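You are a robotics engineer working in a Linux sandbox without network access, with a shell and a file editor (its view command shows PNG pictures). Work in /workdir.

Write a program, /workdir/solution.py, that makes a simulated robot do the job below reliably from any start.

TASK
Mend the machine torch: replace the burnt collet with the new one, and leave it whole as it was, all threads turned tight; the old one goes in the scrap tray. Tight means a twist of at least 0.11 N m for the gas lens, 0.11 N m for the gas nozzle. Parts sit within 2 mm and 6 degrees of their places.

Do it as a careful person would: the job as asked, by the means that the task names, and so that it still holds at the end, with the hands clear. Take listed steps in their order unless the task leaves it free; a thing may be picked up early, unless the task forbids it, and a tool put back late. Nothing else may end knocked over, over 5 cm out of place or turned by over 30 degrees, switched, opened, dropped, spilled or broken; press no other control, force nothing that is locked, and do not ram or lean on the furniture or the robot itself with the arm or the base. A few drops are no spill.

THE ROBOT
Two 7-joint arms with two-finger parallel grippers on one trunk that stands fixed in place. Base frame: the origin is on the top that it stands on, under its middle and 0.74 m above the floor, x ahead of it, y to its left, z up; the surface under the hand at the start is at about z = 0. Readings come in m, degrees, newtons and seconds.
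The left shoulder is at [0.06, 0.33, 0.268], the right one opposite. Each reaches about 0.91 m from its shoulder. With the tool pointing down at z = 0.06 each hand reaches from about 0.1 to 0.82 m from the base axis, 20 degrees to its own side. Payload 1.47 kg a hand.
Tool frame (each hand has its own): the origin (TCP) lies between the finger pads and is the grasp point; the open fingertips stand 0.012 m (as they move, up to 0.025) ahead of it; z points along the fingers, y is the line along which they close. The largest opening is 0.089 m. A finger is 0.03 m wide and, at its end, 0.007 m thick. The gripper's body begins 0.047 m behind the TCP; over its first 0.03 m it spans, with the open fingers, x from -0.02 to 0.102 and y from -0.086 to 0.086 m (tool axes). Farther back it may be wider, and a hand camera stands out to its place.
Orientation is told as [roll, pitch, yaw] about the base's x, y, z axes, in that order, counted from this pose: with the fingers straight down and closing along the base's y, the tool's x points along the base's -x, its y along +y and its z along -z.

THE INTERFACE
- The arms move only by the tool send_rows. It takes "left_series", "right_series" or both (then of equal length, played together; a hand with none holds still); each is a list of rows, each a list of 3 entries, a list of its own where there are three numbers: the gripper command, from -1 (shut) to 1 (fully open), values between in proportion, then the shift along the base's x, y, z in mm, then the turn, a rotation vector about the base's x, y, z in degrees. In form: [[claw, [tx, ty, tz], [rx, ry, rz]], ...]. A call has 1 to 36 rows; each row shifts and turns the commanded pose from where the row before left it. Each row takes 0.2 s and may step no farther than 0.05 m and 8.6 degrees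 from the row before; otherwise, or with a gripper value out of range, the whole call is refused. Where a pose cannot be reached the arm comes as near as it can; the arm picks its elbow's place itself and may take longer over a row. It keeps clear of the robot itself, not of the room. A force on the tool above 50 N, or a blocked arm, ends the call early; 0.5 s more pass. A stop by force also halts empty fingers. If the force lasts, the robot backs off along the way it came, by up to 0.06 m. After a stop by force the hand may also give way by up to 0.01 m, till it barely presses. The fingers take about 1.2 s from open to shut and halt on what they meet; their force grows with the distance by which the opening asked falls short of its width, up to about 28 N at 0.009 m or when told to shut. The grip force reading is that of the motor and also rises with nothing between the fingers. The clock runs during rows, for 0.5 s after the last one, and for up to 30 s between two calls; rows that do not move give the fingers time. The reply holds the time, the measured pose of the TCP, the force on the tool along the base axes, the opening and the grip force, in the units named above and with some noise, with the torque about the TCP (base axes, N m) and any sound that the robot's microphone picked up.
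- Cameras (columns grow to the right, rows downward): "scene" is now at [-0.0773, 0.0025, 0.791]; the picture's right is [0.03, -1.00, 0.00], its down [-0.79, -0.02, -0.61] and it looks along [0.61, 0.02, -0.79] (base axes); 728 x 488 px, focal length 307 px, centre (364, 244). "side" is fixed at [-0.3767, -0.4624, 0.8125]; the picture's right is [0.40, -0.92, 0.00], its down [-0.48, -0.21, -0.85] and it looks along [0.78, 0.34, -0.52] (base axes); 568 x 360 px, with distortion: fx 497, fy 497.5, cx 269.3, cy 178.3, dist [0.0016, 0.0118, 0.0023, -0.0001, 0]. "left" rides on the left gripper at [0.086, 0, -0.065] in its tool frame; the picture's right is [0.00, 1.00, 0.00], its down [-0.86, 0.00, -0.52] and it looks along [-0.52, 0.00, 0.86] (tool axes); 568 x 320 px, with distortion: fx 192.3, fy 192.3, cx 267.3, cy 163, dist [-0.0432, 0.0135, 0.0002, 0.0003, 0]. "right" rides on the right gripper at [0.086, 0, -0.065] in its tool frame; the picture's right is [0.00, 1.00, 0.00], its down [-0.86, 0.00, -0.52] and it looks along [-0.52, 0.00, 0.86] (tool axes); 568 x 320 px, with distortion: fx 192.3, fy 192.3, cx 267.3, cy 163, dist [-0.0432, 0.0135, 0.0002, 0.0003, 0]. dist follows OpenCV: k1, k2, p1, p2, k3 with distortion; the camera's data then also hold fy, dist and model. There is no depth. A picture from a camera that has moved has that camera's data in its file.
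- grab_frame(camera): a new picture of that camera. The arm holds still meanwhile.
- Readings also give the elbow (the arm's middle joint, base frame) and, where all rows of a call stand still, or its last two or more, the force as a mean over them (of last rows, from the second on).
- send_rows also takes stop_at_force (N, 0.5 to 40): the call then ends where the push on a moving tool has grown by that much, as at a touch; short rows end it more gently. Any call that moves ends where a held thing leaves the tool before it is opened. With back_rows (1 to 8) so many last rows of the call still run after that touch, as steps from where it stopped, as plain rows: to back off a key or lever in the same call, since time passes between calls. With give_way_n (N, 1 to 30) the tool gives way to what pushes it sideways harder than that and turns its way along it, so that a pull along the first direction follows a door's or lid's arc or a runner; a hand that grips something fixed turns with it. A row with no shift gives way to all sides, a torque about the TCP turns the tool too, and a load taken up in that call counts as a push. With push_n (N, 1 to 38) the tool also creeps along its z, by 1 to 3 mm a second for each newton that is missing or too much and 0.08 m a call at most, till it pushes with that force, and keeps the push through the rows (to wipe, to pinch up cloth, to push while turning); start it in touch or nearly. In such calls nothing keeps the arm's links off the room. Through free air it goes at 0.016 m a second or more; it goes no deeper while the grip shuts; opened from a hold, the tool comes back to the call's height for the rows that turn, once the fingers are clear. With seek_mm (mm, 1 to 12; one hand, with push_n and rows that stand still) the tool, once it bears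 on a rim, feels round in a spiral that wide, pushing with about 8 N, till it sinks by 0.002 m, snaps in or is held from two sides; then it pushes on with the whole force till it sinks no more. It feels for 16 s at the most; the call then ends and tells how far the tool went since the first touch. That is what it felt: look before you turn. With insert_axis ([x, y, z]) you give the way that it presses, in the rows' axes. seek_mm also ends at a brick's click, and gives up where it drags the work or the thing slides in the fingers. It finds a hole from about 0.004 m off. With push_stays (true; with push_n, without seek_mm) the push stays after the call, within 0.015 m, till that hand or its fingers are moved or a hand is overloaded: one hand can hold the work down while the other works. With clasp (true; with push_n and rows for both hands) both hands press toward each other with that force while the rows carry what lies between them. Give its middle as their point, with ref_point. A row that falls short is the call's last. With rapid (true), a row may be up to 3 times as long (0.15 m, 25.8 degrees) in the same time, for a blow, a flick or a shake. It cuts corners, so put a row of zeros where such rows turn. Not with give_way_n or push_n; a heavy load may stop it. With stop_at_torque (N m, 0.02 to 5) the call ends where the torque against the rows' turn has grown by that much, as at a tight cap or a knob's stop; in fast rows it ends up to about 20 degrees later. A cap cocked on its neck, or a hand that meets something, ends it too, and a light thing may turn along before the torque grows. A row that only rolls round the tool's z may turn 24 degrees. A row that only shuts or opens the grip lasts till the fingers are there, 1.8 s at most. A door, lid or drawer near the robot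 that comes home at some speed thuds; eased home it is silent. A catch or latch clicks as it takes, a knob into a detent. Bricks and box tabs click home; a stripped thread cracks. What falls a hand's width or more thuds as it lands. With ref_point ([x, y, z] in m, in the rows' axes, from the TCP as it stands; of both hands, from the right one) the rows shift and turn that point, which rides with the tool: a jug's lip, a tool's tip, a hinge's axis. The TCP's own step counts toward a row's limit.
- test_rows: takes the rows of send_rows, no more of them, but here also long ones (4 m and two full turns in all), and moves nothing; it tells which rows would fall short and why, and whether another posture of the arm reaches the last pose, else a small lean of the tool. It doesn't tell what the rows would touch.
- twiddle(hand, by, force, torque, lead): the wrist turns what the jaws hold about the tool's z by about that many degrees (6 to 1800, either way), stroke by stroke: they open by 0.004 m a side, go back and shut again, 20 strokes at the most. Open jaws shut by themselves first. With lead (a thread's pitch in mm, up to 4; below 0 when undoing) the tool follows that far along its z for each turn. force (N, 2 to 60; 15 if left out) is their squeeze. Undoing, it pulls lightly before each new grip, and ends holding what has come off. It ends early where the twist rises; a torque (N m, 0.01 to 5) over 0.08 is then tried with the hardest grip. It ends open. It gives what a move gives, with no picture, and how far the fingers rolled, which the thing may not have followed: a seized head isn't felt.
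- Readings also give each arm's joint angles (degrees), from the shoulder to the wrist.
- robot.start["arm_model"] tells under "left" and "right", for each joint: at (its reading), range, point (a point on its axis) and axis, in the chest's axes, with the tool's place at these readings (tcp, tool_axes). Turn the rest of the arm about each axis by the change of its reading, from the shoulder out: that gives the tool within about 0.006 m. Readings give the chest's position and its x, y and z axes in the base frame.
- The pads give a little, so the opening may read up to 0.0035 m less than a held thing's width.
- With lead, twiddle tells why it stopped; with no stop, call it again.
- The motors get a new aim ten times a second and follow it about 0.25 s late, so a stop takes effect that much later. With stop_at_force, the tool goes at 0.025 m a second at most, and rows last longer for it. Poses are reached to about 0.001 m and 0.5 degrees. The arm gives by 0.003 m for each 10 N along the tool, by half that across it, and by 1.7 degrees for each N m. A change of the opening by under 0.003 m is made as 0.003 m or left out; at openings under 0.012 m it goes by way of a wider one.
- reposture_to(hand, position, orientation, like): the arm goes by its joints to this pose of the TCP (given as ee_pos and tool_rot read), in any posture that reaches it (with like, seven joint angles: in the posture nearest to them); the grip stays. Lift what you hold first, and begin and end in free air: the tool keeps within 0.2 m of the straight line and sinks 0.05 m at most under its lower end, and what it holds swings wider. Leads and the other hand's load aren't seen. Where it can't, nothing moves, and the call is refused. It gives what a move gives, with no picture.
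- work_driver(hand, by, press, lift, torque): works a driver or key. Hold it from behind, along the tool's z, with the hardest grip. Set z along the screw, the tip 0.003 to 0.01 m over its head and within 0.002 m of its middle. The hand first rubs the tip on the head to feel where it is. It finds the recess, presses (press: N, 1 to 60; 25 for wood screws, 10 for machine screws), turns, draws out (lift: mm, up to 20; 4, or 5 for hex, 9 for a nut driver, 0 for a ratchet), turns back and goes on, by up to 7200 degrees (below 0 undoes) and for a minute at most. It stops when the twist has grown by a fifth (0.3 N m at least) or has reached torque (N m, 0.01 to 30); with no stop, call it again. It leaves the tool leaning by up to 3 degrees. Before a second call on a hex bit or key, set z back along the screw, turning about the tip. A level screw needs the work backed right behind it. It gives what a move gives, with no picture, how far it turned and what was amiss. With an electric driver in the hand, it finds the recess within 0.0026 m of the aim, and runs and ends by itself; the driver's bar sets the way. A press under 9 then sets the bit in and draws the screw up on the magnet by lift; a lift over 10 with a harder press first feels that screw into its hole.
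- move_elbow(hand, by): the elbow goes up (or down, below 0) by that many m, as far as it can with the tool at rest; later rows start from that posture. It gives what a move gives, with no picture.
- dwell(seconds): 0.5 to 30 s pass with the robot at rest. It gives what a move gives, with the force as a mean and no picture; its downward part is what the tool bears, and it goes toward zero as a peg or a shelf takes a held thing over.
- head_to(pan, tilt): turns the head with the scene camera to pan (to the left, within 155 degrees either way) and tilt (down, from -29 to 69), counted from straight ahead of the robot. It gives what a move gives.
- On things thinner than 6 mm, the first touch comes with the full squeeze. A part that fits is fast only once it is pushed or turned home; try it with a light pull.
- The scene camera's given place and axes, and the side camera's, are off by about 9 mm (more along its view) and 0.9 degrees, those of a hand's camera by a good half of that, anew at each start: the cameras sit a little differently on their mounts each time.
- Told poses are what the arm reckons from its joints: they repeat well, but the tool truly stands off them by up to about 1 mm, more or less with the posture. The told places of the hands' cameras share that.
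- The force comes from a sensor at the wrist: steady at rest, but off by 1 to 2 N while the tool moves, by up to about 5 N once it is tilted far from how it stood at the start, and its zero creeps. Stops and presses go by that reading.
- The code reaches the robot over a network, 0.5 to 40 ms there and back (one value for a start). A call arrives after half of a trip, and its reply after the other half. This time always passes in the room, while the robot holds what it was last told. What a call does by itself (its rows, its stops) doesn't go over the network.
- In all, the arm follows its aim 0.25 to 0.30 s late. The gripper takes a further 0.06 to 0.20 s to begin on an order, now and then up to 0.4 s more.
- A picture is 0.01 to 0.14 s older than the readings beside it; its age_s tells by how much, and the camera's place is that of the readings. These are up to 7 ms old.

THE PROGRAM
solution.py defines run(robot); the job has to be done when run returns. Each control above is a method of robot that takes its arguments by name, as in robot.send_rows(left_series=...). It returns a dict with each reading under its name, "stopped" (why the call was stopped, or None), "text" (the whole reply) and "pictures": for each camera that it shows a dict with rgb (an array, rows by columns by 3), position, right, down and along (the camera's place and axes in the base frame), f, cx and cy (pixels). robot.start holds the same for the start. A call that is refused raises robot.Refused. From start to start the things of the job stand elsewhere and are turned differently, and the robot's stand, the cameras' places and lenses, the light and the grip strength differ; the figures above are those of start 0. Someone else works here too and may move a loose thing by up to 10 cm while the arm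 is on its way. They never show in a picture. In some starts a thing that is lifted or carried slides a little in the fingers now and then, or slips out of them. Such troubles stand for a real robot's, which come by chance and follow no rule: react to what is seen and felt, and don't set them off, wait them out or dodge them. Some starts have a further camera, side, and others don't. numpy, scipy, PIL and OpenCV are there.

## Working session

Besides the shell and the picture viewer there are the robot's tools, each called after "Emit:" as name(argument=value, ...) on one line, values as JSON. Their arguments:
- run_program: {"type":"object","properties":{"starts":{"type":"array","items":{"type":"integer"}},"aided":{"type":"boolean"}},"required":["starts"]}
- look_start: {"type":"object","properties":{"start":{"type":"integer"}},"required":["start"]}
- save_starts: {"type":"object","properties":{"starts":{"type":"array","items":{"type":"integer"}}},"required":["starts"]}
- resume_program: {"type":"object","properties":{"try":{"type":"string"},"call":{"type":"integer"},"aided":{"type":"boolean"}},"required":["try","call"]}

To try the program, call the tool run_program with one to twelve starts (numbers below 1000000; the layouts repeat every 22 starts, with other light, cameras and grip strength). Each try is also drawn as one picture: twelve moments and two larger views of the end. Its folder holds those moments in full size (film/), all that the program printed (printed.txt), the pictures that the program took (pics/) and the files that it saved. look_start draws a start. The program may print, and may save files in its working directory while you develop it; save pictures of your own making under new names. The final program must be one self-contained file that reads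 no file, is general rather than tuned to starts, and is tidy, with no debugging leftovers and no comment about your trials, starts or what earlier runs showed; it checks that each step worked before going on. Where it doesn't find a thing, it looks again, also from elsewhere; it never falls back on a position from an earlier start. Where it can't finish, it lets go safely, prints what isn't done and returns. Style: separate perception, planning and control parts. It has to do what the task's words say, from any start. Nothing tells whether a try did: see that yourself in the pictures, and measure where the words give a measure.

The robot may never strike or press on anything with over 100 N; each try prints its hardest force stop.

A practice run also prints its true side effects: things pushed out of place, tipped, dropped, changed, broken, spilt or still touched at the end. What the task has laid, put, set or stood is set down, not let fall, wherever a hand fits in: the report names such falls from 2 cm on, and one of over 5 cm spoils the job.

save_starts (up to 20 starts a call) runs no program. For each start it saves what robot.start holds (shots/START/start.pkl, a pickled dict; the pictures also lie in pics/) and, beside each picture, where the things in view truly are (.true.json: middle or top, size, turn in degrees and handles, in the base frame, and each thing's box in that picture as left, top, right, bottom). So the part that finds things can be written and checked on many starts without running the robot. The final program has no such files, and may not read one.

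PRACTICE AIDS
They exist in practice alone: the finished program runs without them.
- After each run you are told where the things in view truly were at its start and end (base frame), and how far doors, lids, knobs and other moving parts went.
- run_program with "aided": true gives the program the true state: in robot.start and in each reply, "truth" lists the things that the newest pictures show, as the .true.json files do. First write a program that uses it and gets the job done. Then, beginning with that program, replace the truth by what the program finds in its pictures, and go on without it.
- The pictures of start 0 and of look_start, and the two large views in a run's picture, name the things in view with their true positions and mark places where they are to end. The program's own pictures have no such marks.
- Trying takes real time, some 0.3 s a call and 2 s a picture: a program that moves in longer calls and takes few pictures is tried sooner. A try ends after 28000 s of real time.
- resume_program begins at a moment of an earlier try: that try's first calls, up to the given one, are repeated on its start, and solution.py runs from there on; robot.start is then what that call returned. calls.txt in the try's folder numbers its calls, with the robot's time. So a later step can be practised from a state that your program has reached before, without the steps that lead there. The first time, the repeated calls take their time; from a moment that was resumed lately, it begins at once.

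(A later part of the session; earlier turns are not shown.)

```bash
cd /workdir && ls && wc -l src/* && cat dev/build.sh && cat src/i_job*
```

```text
dev
pics
runs
shots
solution.py
src
start0
    34 src/a_head.py
    98 src/b_shapes.py
   233 src/c_things.py
   169 src/d_view.py
   179 src/e_fit.py
   152 src/f1_find.py
   126 src/f2_fallen.py
   160 src/f3_eyes.py
   403 src/g_plan.py
   159 src/h_arm.py
   427 src/i_job.py
  2140 total
#!/bin/bash
cd /workdir; cat src/*.py "$@" > solution.py; python3 -c "import ast;ast.parse(open('solution.py').read())"
# ----------------------------------------------------------------------------
# The job
# ----------------------------------------------------------------------------

TIGHT = 0.11            # N m
FIRM = 2.2 * TIGHT      # the twist aimed at
STROKE = 220.0          # of the wrist, for each grip on a threaded part
SAFE_HEIGHT = 0.082     # over everything loose, wherever someone may have put it
SLIDE_ROOM = 0.018      # under a carried part, in case it slides down in the fingers
INSERTION_OFFSETS = (0, 0, 0.0012, -0.0012, 0)     # toward the camera, which is what it judges worst
SEARCH_RINGS = ((0, 1), (0.17, 6), (0.34, 8))     # radius, number of places
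CALIBRATION_ROUND = ((-105, 0.23), (-50, 0.19), (0, 0.25), (50, 0.19), (105, 0.23))     # swing, height


class Job:
    def __init__(self, robot):
        start, self.world = robot.start, World()
        shoulders = {side: np.add(start["chest position"], start["arm_model"][side]["point"][0])
                     for side in ("left", "right")}
        self.arms = [Arm(robot, side, Planner(side, shoulders, self.world)) for side in shoulders]
        self.arm = self.main = None     # the arm at work, and the one that suits the torch best
        self.eyes = Eyes(robot, self.world)
        self.reached = []       # where a hand has reached for the part being moved, without getting hold of it
        self.steps = [(GUIDE, self.bench, "take the wire guide off"),
                      (NOZZLE, self.bench, "unscrew the gas nozzle"),
                      (LENS, self.bench, "unscrew the gas lens"),
                      (ELECTRODE, self.holder, "pull the electrode out"),
                      (OLD_COLLET, self.tray, "put the burnt collet in the scrap tray"),
                      (NEW_COLLET, self.seat, "fit the new collet"),
                      (ELECTRODE, self.seat, "fit the electrode"),
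                      (LENS, self.seat, "screw the gas lens on"),
                      (NOZZLE, self.seat, "screw the gas nozzle on"),
                      (GUIDE, self.seat, "fit the wire guide")]

    @property
    def planners(self):
        return [arm.planner for arm in sorted(self.arms, key=lambda arm: arm is not self.main)]

    def mend(self):
        try:
            self.survey()
        except Setback as setback:
            print(f"Looking about again, since {setback}.")
            self.survey()
        for part, destination, words in list(self.steps):
            try:
                self.transfer(part, destination)
            except Trouble as trouble:
                if part is not OLD_COLLET or self.arm.load or part in self.world.fitted():
                    raise
                print(f"Going on without the burnt collet, since {trouble}.")
            else:
                self.steps.remove((part, destination, words))
                print(f"Done: {words}.")

    def withdraw(self):
        """Sets down what is still in the hand, and takes the hand away from the work."""
        if self.arm is None:
            return
        for action in (self.free_hand, self.drop_gently, self.rest):
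            try:
                action()
            except (Trouble, Setback, self.arm.robot.Refused) as trouble:
                print(f"While withdrawing: {trouble}.")

    # Where parts go: each destination gives the poses that will do there

    def seat(self, part):
        return [self.world.seat(part)]

    def bench(self, part):
        return resting(part, self.main.planner.free_spot(part), [np.eye(3)])

    def holder(self, _):
        return [self.world.small_hole()]

    def tray(self, part):
        return resting(part, self.world[TRAY].place + GROUNDS[TRAY] * UP, [np.eye(3), *part.sides])

    def parking(self, part):
        return self.holder(part) if part is ELECTRODE else self.bench(part)

    def refuge(self, part):
        """Where the part in the hand can be set down as it is held."""
        planner = self.arm.planner
        options = [resting(part, planner.free_spot(part, roomy), attitudes)
                   for attitudes in ([np.eye(3)], part.sides) for roomy in (True, False)]
        if part is ELECTRODE:   # it can't stand, and it may be the holder's hole that the trouble was with
            options = [*options[2:], self.holder(part)]
        return min(options, key=lambda berths: np.isinf(planner.placing(part, self.arm.grip, berths)[0]))

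    # Looking about

    def survey(self):
        self.eyes.mounts.clear()
        for arm in self.arms:
            arm.move(arm.aim.raised(max(0.4 - arm.aim.place[2], 0)))
            arm.travel(arm.planner.rest_pose())
        self.eyes.find_torch()
        torch = self.world[TORCH].place
        self.main = min(self.arms, key=lambda arm: arm.planner.stretch(Pose(torch + 0.2 * UP, tool_axes(0))))
        views = [self.eyes.overview, *self.use(self.main)]
        self.eyes.find_loose(views[:1], LEAFLET, torch, 0.7)
        for thing in (TRAY, HOLDER, SLOTTED_BLOCK, NEW_COLLET):
            if not self.eyes.find_loose(views, thing, torch, 0.5) and thing is not SLOTTED_BLOCK:
                self.search(thing, torch)

    def use(self, arm):
        """Brings this arm to the work and the other to rest; returns the views that calibrate its camera."""
        if self.arm not in (None, arm):
            self.rest()
        self.arm, views = arm, []
        while arm.side not in self.eyes.mounts:
            if len(views) > 2 * len(CALIBRATION_ROUND):
                raise Trouble("the torch can't be made out from the hand")
            torch, higher = self.world[TORCH].place, 0.005 * len(views)
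            for swing, height in CALIBRATION_ROUND:
                over = Pose(torch + (height + higher) * UP, tool_axes(arm.planner.bearing(torch) + swing))
                arm.travel(arm.planner.within_reach(over))
                views.append(self.eyes.hand(arm))
            self.eyes.calibrate(arm.side, views)
        return views

    def rest(self):
        self.arm.travel(self.arm.planner.rest_pose())

    def look_at(self, spot, height):
        """Views of a spot from up to three sides; the other arm takes them if it gets there much better."""
        arms = [self.arm] if self.arm.load else self.arms
        options = [(arm, arm.planner.viewpoints(spot, height, arm.opening)) for arm in arms]
        arm, tools = max(options, key=lambda option: len(option[1]) + 1.5 * (option[0] is self.arm))
        views = []
        for tool in tools:
            self.use(arm)
            try:
                arm.travel(tool)
            except Slip:
                raise
            except Setback:
                continue
            views.append(self.eyes.hand(arm))
        return views

    def search(self, thing, near):
        """Looks for a thing from above, ever farther round where it was; for a part also from close by."""
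        tried = []
        for radius, count in SEARCH_RINGS:
            for bearing in np.arange(count) * 360 / count:
                centre = Pose.level(*near[:2], 0, bearing)((radius, 0, 0))
                views = self.look_at(centre, 0.23)
                if not views:
                    continue
                if not isinstance(thing, Part):
                    if self.eyes.find_loose(views, thing, centre, 0.3, self.arm.held):
                        return
                    continue
                self.eyes.track(views[len(views) // 2])
                for spot in self.eyes.leads(views, thing, centre):
                    if all(apart(spot, other) > 0.025 for other in tried):
                        tried.append(spot)
                        close = self.look_at(spot, 0.11)
                        if len(close) > 1 and self.eyes.find_part(
                                close, thing, spot, lambda pose: self.tries_at(thing, pose) < 4):
                            return
        raise Trouble(f"the {thing.name} is nowhere to be seen")

    # Moving parts

    def transfer(self, part, destination):
        """Takes a part to its destination in as many stages as it needs. After a setback it finds the part anew."""
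        unsure, fell = False, None
        for _ in range(12):
            try:
                if unsure:
                    self.free_hand()
                    self.search(part, self.world[part].place if part in self.world else fell)
                    if fell is None and self.may_stay(part, destination):
                        return
                stage = self.next_stage(part, destination)
                self.pick(part, stage)
                self.put(part, stage)
                if stage == destination:
                    return
                unsure = not upright(self.world[part])  # once laid down, it may roll
            except Setback as setback:
                print(f"Trying again, since {setback}.")
                unsure, fell = True, setback.place if isinstance(setback, Slip) else fell
        raise Trouble(f"the {part.name} could not be moved")

    def tries_at(self, part, pose):
        return sum(np.linalg.norm(pose(part.middle) - place) < 0.01 for place in self.reached)

    def may_stay(self, part, destination):
        """Whether a part that is to come off the torch is where it is wanted."""
        pose, bearer = self.world[part], self.world.bearer(destination(part)[0].place)
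        there = self.world.bearer(pose.place) is bearer and (upright(pose) or bearer is TRAY)
        return there and destination != self.seat

    def next_stage(self, part, destination):
        """A part goes to its seat only from a true stand, and one that is hard to take on is first moved elsewhere."""
        pose = self.world[part]
        if destination == self.seat and not self.world.socket(pose) and angle(pose.axes[:, 2], UP) > 2:
            destination = self.parking
        stop = stopover(self.planners, part, pose, destination(part))
        return destination if stop is None else lambda _: [stop]

    def free_hand(self):
        """Sets down a part that is being carried, or lets go of one that is not, and rises clear."""
        arm, part = self.arm, self.arm.load
        if part and part not in self.world:
            self.put(part, self.refuge)
        elif part or arm.asked_opening == 0:
            arm.open(arm.opening + 0.012)
        arm.feel(arm.planner.within_reach(arm.aim.raised(0.05)), 10)

    def drop_gently(self):
        """As a last resort, lowers a part to the bench however it is held."""
        arm = self.arm
        if arm.load:
            arm.travel(Pose(arm.planner.free_spot(arm.load, roomy=True) + 0.16 * UP, arm.aim.axes))
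            arm.feel(arm.aim.raised(-0.15), 2)
            arm.open(arm.opening + FINGER_ROOM)
            self.free_hand()

    def pick(self, part, destination):
        self.reached.append(self.world[part](part.middle))
        grasp = self.approach(part, destination)
        arm, pose = self.arm, self.world[part]
        leeway = 0.0 if upright(pose) else 0.003    # beside a lying part the fingers may meet the ground
        if arm.feel(grasp.raised(-leeway), 4) and (not leeway or arm.tool.place[2] > grasp.place[2] + leeway):
            raise Setback(f"a finger has met something by the {part.name}")
        arm.shut_on(part, grip_on(part, pose, Pose(arm.tool.place, grasp.axes)))
        self.reached.clear()
        if part.thread and part in self.world.fitted():
            self.unscrew(part, grasp)
        if arm.feel(arm.aim.raised(max(rise(self.world, part, arm.aim * arm.grip), 0)), 8):
            raise Setback(f"the {part.name} has stuck")
        del self.world[part]
        arm.planner.failed.clear()
        arm.move(arm.planner.within_reach(arm.aim.raised(SLIDE_ROOM)))

    def approach(self, part, destination):
        """Brings an open hand just over the part; returns the pose for the grasp, as the part is seen from there."""
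        for _ in range(4):
            planned = self.world[part]
            planner, grasp = best_grasp(self.planners, part, planned, destination(part))
            if grasp.tool is None or (self.tries_at(part, planned) > 3 and not self.world.socket(planned)):
                self.dislodge(part)
                raise Setback(f"the {part.name} had to be pushed into the open")
            arm = next(arm for arm in self.arms if arm.planner is planner)
            self.use(arm)
            planner.failed.append(grasp.tool)   # till it has worked
            arm.open(grasp.opening)
            arm.travel(planner.within_reach(hovering(grasp.tool, max(part.top(planned) + 0.012, SAFE_HEIGHT))))
            view = self.eyes.hand(arm)
            if not self.eyes.track(view):
                break
            planner.failed.pop()
        else:
            raise Setback("things keep moving")
        socket = self.world.socket(planned)
        seen = self.eyes.refine([view], socket or part) if socket or angle(planned.axes[:, 2], UP) < 2 else True
        if part is ELECTRODE and socket is HOLDER:
            seen = self.eyes.measure_lean([view, *self.side_views()])
        if (not seen or self.eyes.misses(view, part)) and self.tries_at(part, planned) < 2:
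            raise Setback(f"the {part.name} is not where it was")
        tool = self.world[part] * planned.inverse() * grasp.tool
        arm.move(hovering(tool, part.top(planned) + 0.008))
        return tool

    def dislodge(self, part):
        """Pushes a loose part that the fingers can't get round toward the open."""
        pose = self.world[part]
        arm, shove = min(((arm, arm.planner.shove(part, pose)) for arm in self.arms),
                         key=lambda option: option[1].cost + 3 * (option[0] is not self.arm))
        if shove.tool is None or self.world.socket(pose):
            raise Trouble(f"no hand can take the {part.name} where it has to go")
        self.use(arm)
        arm.open(0.0)
        arm.travel(arm.planner.within_reach(hovering(shove.tool, SAFE_HEIGHT)))
        arm.move(shove.tool.raised(0.025))
        if arm.feel(shove.tool.raised(-0.003), 3):
            arm.move(arm.aim.raised(0.001))
        if arm.tool.place[2] < shove.tool.place[2] + 0.003:
            arm.feel(arm.aim.shifted(shove.shift), 8)
            self.world[part] = pose.shifted(0.7 * shove.shift)
            arm.move(arm.aim.shifted(0.003 * UP - 0.1 * shove.shift))
        arm.move(arm.planner.within_reach(arm.aim.raised(0.04)))

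    def side_views(self):
        arm, views = self.arm, []
        for tool in [arm.planner.within_reach(arm.aim * Pose((0, aside, 0))) for aside in (-0.05, 0.05)]:
            if arm.planner.allows(tool, arm.opening):
                arm.travel(tool)
                views.append(self.eyes.hand(arm))
        return views

    def put(self, part, destination):
        arm = self.arm
        goal = self.carry(part, destination)
        socket = self.world.socket(goal * arm.grip)
        if socket:
            goal = self.insert(part, goal, socket)
        elif arm.feel(goal.raised(0.008), 4) or not arm.feel(goal.raised(-0.010), 2, 0.002):
            raise Setback(f"the {part.name} has not met the ground where it should")
        self.world[part] = goal * arm.grip
        if part.thread and socket:
            self.screw_on(part, goal)
        arm.open(arm.opening + FINGER_ROOM)
        if tilt_of(arm.aim) > 25:
            arm.move(arm.planner.within_reach(arm.aim * Pose((0, 0, -0.035))))
        arm.move(arm.planner.within_reach(hovering(arm.aim, part.top(self.world[part]) + 0.012)))
        if upright(self.world[part]) and self.eyes.misses(self.eyes.hand(arm), part):
            raise Setback(f"the {part.name} is not where it was put")

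    def carry(self, part, destination):
        """Brings the held part over its destination; returns the tool's pose that holds it there."""
        arm = self.arm
        for _ in range(4):
            cost, goal = arm.planner.placing(part, arm.grip, destination(part))
            if np.isinf(cost):
                raise Setback(f"the {part.name} can't be put down from this grasp")
            berth = goal * arm.grip
            height = max(rise(self.world, part, berth) + SLIDE_ROOM, SAFE_HEIGHT - part.bottom(berth))
            arm.travel(arm.planner.within_reach(goal.raised(height)))
            view = self.eyes.hand(arm)
            if upright(berth):
                self.eyes.check_grip(arm, view)
            if self.eyes.track(view, arm.held):
                continue
            bearer = self.world.bearer(berth.place)
            if bearer is None:
                return berth * arm.grip.inverse()
            before = self.world[bearer]
            if self.eyes.refine([view], bearer, arm.held) or bearer is TORCH:
                return self.world[bearer] * before.inverse() * berth * arm.grip.inverse()
            self.search(bearer, before.place)
        raise Setback("things keep moving")

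    def insert(self, part, goal, socket):
        """Lowers the part home, or to the start of its thread; returns the tool's pose that holds it home."""
        arm, berth = self.arm, goal * self.arm.grip
        entry, rim = rise(self.world, part, berth), HOLE_DEPTH if socket is HOLDER else part.entry
        for attempt, aside in enumerate(INSERTION_OFFSETS):
            if attempt or socket is HOLDER:
                arm.move(goal.raised(entry + 0.010))
                view, before = self.eyes.hand(arm), self.world[socket]
                self.eyes.check_grip(arm, view, pressed=attempt > 0)
                self.eyes.refine([view], socket, arm.held)
                berth = self.world[socket] * before.inverse() * berth
                goal = (berth * arm.grip.inverse()).shifted(turn("z", goal.yaw) @ (aside, 0, 0))
            arm.move(goal.raised(entry + 0.006))
            on_rim = part is ELECTRODE and arm.feel(goal.raised(rim - 0.005), 2, 0.001)   # a harder touch tips it
            if not on_rim and not arm.feel(goal.raised(part.thread - 0.010), 3, 0.004):
                arm.move(goal.raised(entry))
                raise Setback(f"the {part.name} has met nothing")
            if part is not ELECTRODE and arm.tool.place[2] - goal.place[2] - part.thread > 0.0018:
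                arm.seek()
            short = arm.tool.place[2] - goal.place[2] - part.thread
            if short < 0.005:
                arm.grip = goal.raised(short).inverse() * berth
                return goal.raised(short)
            if on_rim:
                arm.grip = arm.tool.inverse() * (arm.tool * arm.grip).raised(rim - short)
                goal = berth * arm.grip.inverse()
            arm.move(arm.aim.raised(max(goal.place[2] + entry - arm.aim.place[2], 0.003)))
        raise Setback(f"the {part.name} has not gone home")

    # Threads

    def rewind(self, part, place, swing):
        """Lets go of a threaded part and takes it again with the wrist turned to this swing."""
        arm, grip = self.arm, self.arm.grip
        arm.open(part.span(grip.axes[1]) + 0.014)
        arm.roll(swing - arm.swing, 23)
        arm.move(Pose(place, tool_axes(arm.aim.yaw)))
        arm.shut_on(part, grip)

    def unscrew(self, part, grasp):
        arm, risen = self.arm, self.world[part].place[2] - part.seat[2]
        home = grasp.place - risen * UP
        for _ in range(12):
            stroke = STROKE / 2 - arm.swing
            arm.roll(stroke, 15, THREAD_PITCH)
            risen += stroke * THREAD_PITCH / 360
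            if risen > part.thread and not arm.resists_pull():
                return
            self.rewind(part, home + min(risen, part.thread) * UP, -STROKE / 2)
        raise Trouble(f"the {part.name} does not come off its thread")

    def screw_on(self, part, goal):
        """Turns the part till it bears well over the twist asked; a smaller margin does if the fingers slip."""
        arm, sunk, twists = self.arm, 0.0, []
        for _ in range(12):
            self.rewind(part, goal.place + max(part.thread - sunk, 0) * UP, STROKE / 2)
            before, near_seat = arm.swing, sunk > part.thread - 0.8 * THREAD_PITCH
            if arm.roll(-STROKE, 6.5 if near_seat else 12, THREAD_PITCH, stop_at_torque=0.07):
                twists.append(self.tighten())
            sunk += (before - arm.swing) * THREAD_PITCH / 360
            if max(twists, default=0) > (FIRM if len(twists) < 3 else 1.35 * TIGHT):
                if sunk < 0.6 * part.thread:
                    raise Setback(f"the {part.name} has jammed on its thread")
                return
        raise Setback(f"the {part.name} does not come tight")

    def tighten(self):
        """Turns on by small steps; returns the highest twist that the part has borne over two of them."""
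        arm, twists, borne = self.arm, [], 0.0
        while borne <= FIRM and len(twists) < 20 and arm.swing > -STROKE / 2 - 20:
            arm.roll(-2, 2)
            twists.append(arm.reading("wrist_torque")[2])
            if len(twists) > 1:
                borne = max(borne, min(twists[-2:]))
            if len(twists) > 3 and np.mean(twists[-4:]) < 0.04:
                break
        return borne


def run(robot):
    job = Job(robot)
    try:
        job.mend()
    except (Trouble, Setback, robot.Refused) as trouble:
        print(f"Stopped, since {trouble}.")
    job.withdraw()
    for *_, words in job.steps:
        print(f"Not done: {words}.")
```

```bash
cd /workdir && cat src/a_head.py src/b_shapes.py src/c_things.py
```

```text
"""Replace the burnt collet of a machine torch.

The torch is taken apart from the top (wire guide, gas nozzle, gas lens, electrode,
collet) and built up again in the order of its leaflet. The file has five parts:
the shapes of things, perception, planning, control, and the job itself.
Lengths are in metres and angles in degrees.
"""
from dataclasses import dataclass, field, replace
from functools import cached_property
from itertools import product

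import cv2
import numpy as np
from scipy.optimize import least_squares
from scipy.spatial import ConvexHull
from scipy.spatial.transform import Rotation


class Trouble(Exception):
    """A step has failed, and trying it again has not helped."""


class Setback(Exception):
    """A step has failed, but may work from its beginning again."""


class Slip(Setback):
    """A part has left the fingers at this place."""

    def __init__(self, part, place):
        super().__init__(f"the {part.name} has left the fingers")
        self.place = place


# ----------------------------------------------------------------------------
# Shapes
# ----------------------------------------------------------------------------

UP = np.array([0.0, 0.0, 1.0])


def turn(axis, degrees):
    """The rotation matrix of a turn about the x, y or z axis."""
    c, s = np.cos(np.radians(degrees)), np.sin(np.radians(degrees))
    i, j = {"x": (1, 2), "y": (2, 0), "z": (0, 1)}[axis]
    matrix = np.eye(3)
    matrix[i, i], matrix[i, j], matrix[j, i], matrix[j, j] = c, -s, s, c
    return matrix


def wrap(degrees):
    return (degrees + 180.0) % 360.0 - 180.0


def heading(vector):
    return float(np.degrees(np.arctan2(vector[1], vector[0])))


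def apart(a, b):
    """The level distance between two points."""
    return float(np.hypot(a[0] - b[0], a[1] - b[1]))


class Pose:
    """A place and three axes. Calling it carries points out of its frame."""

    def __init__(self, place=(0.0, 0.0, 0.0), axes=None):
        self.place = np.array(place, float)
        self.axes = np.eye(3) if axes is None else np.array(axes, float)

    @classmethod
    def level(cls, x, y, z=0.0, yaw=0.0):
        return cls((x, y, z), turn("z", yaw))

    def __call__(self, points):
        return np.asarray(points, float) @ self.axes.T + self.place

    def __mul__(self, other):
        return Pose(self(other.place), self.axes @ other.axes)

    def inverse(self):
        return Pose(-self.place @ self.axes, self.axes.T)

    def shifted(self, shift):
        return Pose(self.place + shift, self.axes)

    def raised(self, height):
        return self.shifted(height * UP)

    @property
    def yaw(self):
        return heading(self.axes[:, 0])


def angle(a, b):
    return float(np.degrees(np.arctan2(np.linalg.norm(np.cross(a, b)), np.dot(a, b))))


def swung(a, b):
    """The rotation matrix of the least turn that takes direction a to b."""
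    hinge = np.cross(a, b)
    return Rotation.from_rotvec(angle(a, b) * hinge / (np.linalg.norm(hinge) + 1e-18), degrees=True).as_matrix()


def upright(pose):
    return pose.axes[2, 2] > 0.9


def block(xs, ys, zs):
    """The corners of a box. Every shape is a list of such convex pieces."""
    return np.array([(x, y, z) for x in xs for y in ys for z in zs], float)


def lathed(*profile, sides=32):
    """A convex piece of revolution about z, from its (radius, height) pairs."""
    angles = np.arange(sides) * 2 * np.pi / sides
    ring = np.column_stack([np.cos(angles), np.sin(angles)])
    return np.vstack([np.column_stack([r * ring, np.full(sides, z)]) for r, z in profile])


def rod(start, end, radius):
    """A round bar between two points of the x-z plane."""
    (x0, z0), (x1, z1) = start, end
    length = np.hypot(x1 - x0, z1 - z0)
    lean = np.degrees(np.arctan2(x1 - x0, z1 - z0))
    return Pose((x0, 0, z0), turn("y", lean))(lathed((radius, 0), (radius, length), sides=12))


def placed(shape, pose):
    return [pose(piece) for piece in shape]


def disc(radius, x, z):
    return lathed((radius, z), sides=16) + (x, 0, 0)


@dataclass(frozen=True, eq=False)
class Thing:
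    """A thing in its own frame: the origin in the middle of its foot, z up."""
    name: str
    painted: dict           # its pieces by their colour, the main colour first
    plain: tuple = ()       # pieces whose colour tells nothing
    marks: dict = field(default_factory=dict)   # flat patches on its top, by their colour
    symmetry: float = 360   # the turn after which it looks the same; 0 if it is round

    @property
    def colour(self):
        return next(iter(self.painted))

    @cached_property
    def shape(self):
        return [piece for pieces in self.painted.values() for piece in pieces] + list(self.plain)

    @cached_property
    def areas(self):
        """The mean silhouette of each piece of the main colour."""
        return np.array([ConvexHull(piece).area / 4 for piece in self.painted[self.colour]])

    @cached_property
    def middle(self):
        middles = [(piece.min(0) + piece.max(0)) / 2 for piece in self.painted[self.colour]]
        return np.average(middles, axis=0, weights=self.areas)

    @cached_property
    def height(self):
        return float(np.vstack(self.shape)[:, 2].max())

    @cached_property
    def faces(self):
        return [np.unique(ConvexHull(piece).equations.round(6), axis=0) for piece in self.shape]

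    @cached_property
    def skin(self):
        """For each colour: points strewn evenly over its surface, and their outward normals."""
        hulls = {colour: [ConvexHull(piece) for piece in pieces] for colour, pieces in self.painted.items()}
        sizes = {colour: np.sqrt(sum(hull.area for hull in hulls[colour])) for colour in hulls}
        skin = {}
        for colour, size in sizes.items():
            corners = np.vstack([hull.points[hull.simplices] for hull in hulls[colour]])
            sides = corners[:, 1:] - corners[:, :1]
            ends = np.cumsum(np.linalg.norm(np.cross(sides[:, 0], sides[:, 1]), axis=1))
            count = int(400 * size / sum(sizes.values()))   # so a small colour counts for more than its area
            faces = np.searchsorted(ends, (np.arange(count) + 0.5) * ends[-1] / count)
            shares = np.outer(np.arange(count), (0.7549, 0.5698)) % 1
            shares = np.where(shares.sum(1, keepdims=True) > 1, 1 - shares, shares)
            points = corners[faces, 0] + (shares[..., None] * sides[faces]).sum(1)
            normals = np.vstack([hull.equations[:, :3] for hull in hulls[colour]])[faces]
            for point, normal, gap in zip(points, normals, self.distance(points + 0.0002 * normals)):
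                marks = [mark for mark, discs in self.marks.items() for flat in discs
                         if np.linalg.norm(point - flat.mean(0)) < np.ptp(flat[:, 0]) / 2]
                if gap > 0:
                    skin.setdefault(marks[0] if marks else colour, []).append((point, normal))
        return {colour: np.swapaxes(pairs, 0, 1) for colour, pairs in skin.items()}

    def distance(self, points):
        """How far each point of its own frame lies outside it, never overstated."""
        return np.min([(points @ faces[:, :3].T + faces[:, 3]).max(1) for faces in self.faces], axis=0)


@dataclass(frozen=True, eq=False)
class Part(Thing):
    """A thing that belongs on the torch."""
    symmetry: float = 0
    seat: tuple = ()        # its origin in the torch's frame
    pinch: float = 0.0      # the fingertips' height over its foot in an upright grasp
    holds: tuple = ()       # how far from its foot it may be taken when it has fallen
    taper: float = 0.0      # how much narrower than its widest it may be there
    entry: float = 0.0      # how far over its seat it is free to move sideways
    thread: float = 0.0     # the length of its thread
    sides: tuple = (turn("y", 90),)     # how it is turned when it lies

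    @property
    def attitudes(self):
        """Every way in which it may rest."""
        return np.eye(3), turn("y", 180), *self.sides

    def ends(self, direction):
        """Where fingers that shut along this direction of its own frame meet it."""
        reach = np.vstack(self.painted[self.colour]) @ direction
        return np.array([reach.min(), reach.max()])

    def span(self, direction):
        return float(np.ptp(self.ends(direction)))

    def top(self, pose):
        return float(pose(np.vstack(self.shape))[:, 2].max())

    def bottom(self, pose):
        return float(pose(np.vstack(self.shape))[:, 2].min())

    def unspun(self, pose):
        """The same pose, with a round part spun about its axis till its y is level."""
        axis = pose.axes[:, 2]
        return pose if self.symmetry else Pose(pose.place, turn("z", heading(axis)) @ turn("y", angle(axis, UP)))

    def at_rest(self, spot, axes):
        """Its pose when it is turned like this and rests on a spot of level ground."""
        pose = Pose(axes=axes)
        return pose.shifted(np.subtract(spot, (*pose(self.middle)[:2], self.bottom(pose))))

    def levelled(self, pose, sides):
        """How it is turned once it has tipped from this pose onto the nearest of these sides."""
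        axes = self.unspun(pose).axes
        return swung(max((axes @ side[2] for side in sides), key=lambda vector: vector[2]), UP) @ axes


THREAD_PITCH = 0.0015
COLLET = [lathed((0.0031, 0), (0.0043, 0.0012), (0.0043, 0.021)), lathed((0.0064, 0.021), (0.0064, 0.031))]
GUIDE = Part("wire guide",
             {"navy": [block((-0.012, 0.012), (-0.018, 0.018), (0, 0.026)),
                       block((-0.0044, 0.0059), (-0.005, 0.005), (0.026, 0.056))],
              "brass": [rod((-0.005, 0.0527), (-0.0235, 0.061), 0.003)]},
             (rod((0.013, 0.0445), (0.006, 0.0477), 0.003), rod((-0.0235, 0.061), (-0.0385, 0.068), 0.002)),
             symmetry=360, seat=(0.047, 0, 0.085), pinch=0.010, holds=(0.014, 0.022, 0.006), entry=0.017,
             sides=(turn("y", 90), turn("y", -69), turn("x", 90), turn("x", -90)))
NOZZLE = Part("gas nozzle", {"pink": [lathed((0.018, 0), (0.018, 0.0374), (0.0105, 0.054))]},
              marks={"dark": [disc(0.007, 0, 0.054)]},
              seat=(0, 0, 0.091), pinch=0.011, holds=(0.022, 0.033, 0.008), entry=0.062, thread=0.0045)
LENS = Part("gas lens", {"brass": [lathed((0.011, 0), (0.011, 0.026))]}, (lathed((0.0095, 0.025), (0.0095, 0.026)),),
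            {"grey": [disc(0.0095, 0, 0.026)]},
            seat=(0, 0, 0.099), pinch=0.006, holds=(0.013, 0.022, 0.004), entry=0.054, thread=0.0045)
ELECTRODE = Part("electrode", {"dim": [lathed((0.001, 0), (0.002, 0.0013), (0.002, 0.033), sides=12),
                                       lathed((0.002, 0.033), (0.002, 0.060), (0.0003, 0.067), sides=12)]},
                 seat=(0, 0, 0.085), pinch=0.040, holds=(0.049, 0.057, 0.035, 0.020, 0.008), entry=0.032)
BAND = (0, 0, 0.003)    # the middle of the violet band at the electrode's foot
BARE_ELECTRODE = Thing("bare electrode", {"violet": [lathed((0.0017, 0.001), (0.002, 0.005), sides=12)],
                                          "wiry": [lathed((0.0015, 0.005), (0.0015, 0.062), sides=12)]})
BARE_WIRE = Thing("bare wire", dict(reversed(BARE_ELECTRODE.painted.items())))
OLD_COLLET = Part("burnt collet", {"dark": COLLET},
                  seat=(0, 0, 0.086), pinch=0.0225, holds=(0.026, 0.005), taper=0.0042, entry=0.020,
                  sides=(turn("y", 84),))
NEW_COLLET = replace(OLD_COLLET, name="new collet", painted={"copper": COLLET})

# The torch without its loose parts, on its plate; x points to the wire guide's bracket.
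TORCH = Thing("torch",
              {"blue": [np.vstack([block((-0.060, 0.070), (-0.045, 0.045), (0, 0.0104)),
                                   block((-0.0584, 0.0684), (-0.0434, 0.0434), (0.012,))])],
               "brass": [lathed((0.014, 0.091), (0.014, 0.098)), lathed((0.008, 0.098), (0.008, 0.106))]},
              (lathed((0.028, 0.012), (0.028, 0.036)), lathed((0.019, 0.036), (0.019, 0.091)),
               block((0.015, 0.060), (-0.013, 0.013), (0.068, 0.078)),
               block((0.034, 0.060), (-0.019, 0.019), (0.078, 0.085)),
               *(lathed((0.005, 0.012), (0.004, 0.0145), sides=8) + (x, y, 0)
                 for x in (-0.0487, 0.0588) for y in (-0.034, 0.034))))
HOLDER = Thing("spares holder", {"cream": [block((-0.075, 0.075), (-0.025, 0.025), (0, 0.030))]},
               marks={"dim": [disc(0.003, 0.05, 0.030), disc(0.005, 0, 0.030), disc(0.005, -0.05, 0.030)]},
               symmetry=180)
TRAY = Thing("scrap tray",
             {"red": [block((-0.060, 0.060), (-0.045, 0.045), (0, 0.004)),
                      *(block((0.056 * side, 0.060 * side), (-0.045, 0.045), (0, 0.025)) for side in (-1, 1)),
                      *(block((-0.060, 0.060), (0.041 * side, 0.045 * side), (0, 0.025)) for side in (-1, 1))]},
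             symmetry=180)
SLOTTED_BLOCK = Thing("slotted block", {"red": [block((-0.028, 0.028), (-0.020, 0.020), (0, 0.027))]}, symmetry=180)
LEAFLET = Thing("leaflet",
                {"paper": [np.vstack([block((-0.21, 0.21), (-0.096, -0.093), (0,)),
                                      block((-0.21, 0.21), (0.042, 0.046), (0.265,))]),
                           block((-0.21, 0.21), (-0.093, 0.096), (0, 0.003))]})
BENCH = Thing("bench", {"grey": [block((-2, 2), (-2, 2), (-1, 0))]})
HEAD_POST = Thing("head post", {"dark": [lathed((0.065, 0), (0.065, 0.02), sides=12),
                                         np.vstack([lathed((0.038, 0), (0.038, 0.8), sides=12),
                                                    block((-0.2,), (-0.16, 0.16), (0, 0.8))])]})
ARM_FOOT = Thing("arm's foot", {"white": [lathed((0.078, 0), (0.078, 0.2), sides=12)]})
RESTING_ARM = Thing("resting arm", {"white": [lathed((0.085, 0), (0.135, 0.2), (0.135, 0.6), sides=12)]})
HOLE_DEPTH = 0.024
GROUNDS = {None: 0.0, TRAY: 0.004, TORCH: 0.012, HOLDER: 0.030}     # the height at which each bears a loose part


def torch_with(parts):
    """The torch with these parts (part: pose in its frame) on it, as one thing."""
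    painted, plain = {colour: list(pieces) for colour, pieces in TORCH.painted.items()}, list(TORCH.plain)
    for part, pose in parts.items():
        plain += placed(part.plain, pose)
        for colour, pieces in part.painted.items():
            (painted.setdefault(colour, []) if colour in HUES else plain).extend(placed(pieces, pose))
    return Thing("torch", painted, tuple(plain))


class World(dict):
    """The pose of each thing that is not in a hand."""

    def without(self, *things):
        return {thing: pose for thing, pose in self.items() if thing not in things}

    def seat(self, part):
        return self[TORCH] * Pose(part.seat)

    def small_hole(self):
        """The electrode's pose in the holder."""
        return self[HOLDER] * Pose((0.05, 0, HOLDER.height - HOLE_DEPTH))

    def sockets(self, part):
        """The poses in which the torch or the holder may hold this part."""
        return [self.seat(part), *([self.seat(part).raised(part.thread)] if part.thread else []),
                *([self.small_hole()] if part is ELECTRODE else [])]

    def bearer(self, place):
        """The thing that this place lies in or over; None for the bare bench."""
        for thing in (TORCH, HOLDER, TRAY):
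            if thing in self and np.all(np.abs(self[thing].inverse()(place) - thing.shape[0].mean(0))[:2]
                                        < np.ptp(thing.shape[0], axis=0)[:2] / 2):
                return thing
        return None

    def socket(self, pose):
        """The thing that holds a part with this pose on a seat or in a hole; None if the part is loose."""
        bearer, height = self.bearer(pose.place), pose.place[2]
        if bearer is TORCH:
            held = height > 0.05 and min(apart(pose.place, self.seat(part).place) for part in (LENS, GUIDE)) < 0.006
        else:
            held = bearer is HOLDER and height < 0.02
        return bearer if held and upright(pose) else None

    def riders(self, thing):
        return [part for part, pose in self.items() if isinstance(part, Part) and self.bearer(pose.place) is thing]

    def fitted(self):
        """The parts that sit on the torch, with their poses in its frame."""
        return {part: self[TORCH].inverse() * self[part] for part in self.riders(TORCH) if self.socket(self[part])}

    def move(self, thing, pose):
        """Notes a thing's new pose; the parts that it bears go with it."""
        for part in self.riders(thing):
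            self[part] = pose * self[thing].inverse() * self[part]
        self[thing] = pose
```

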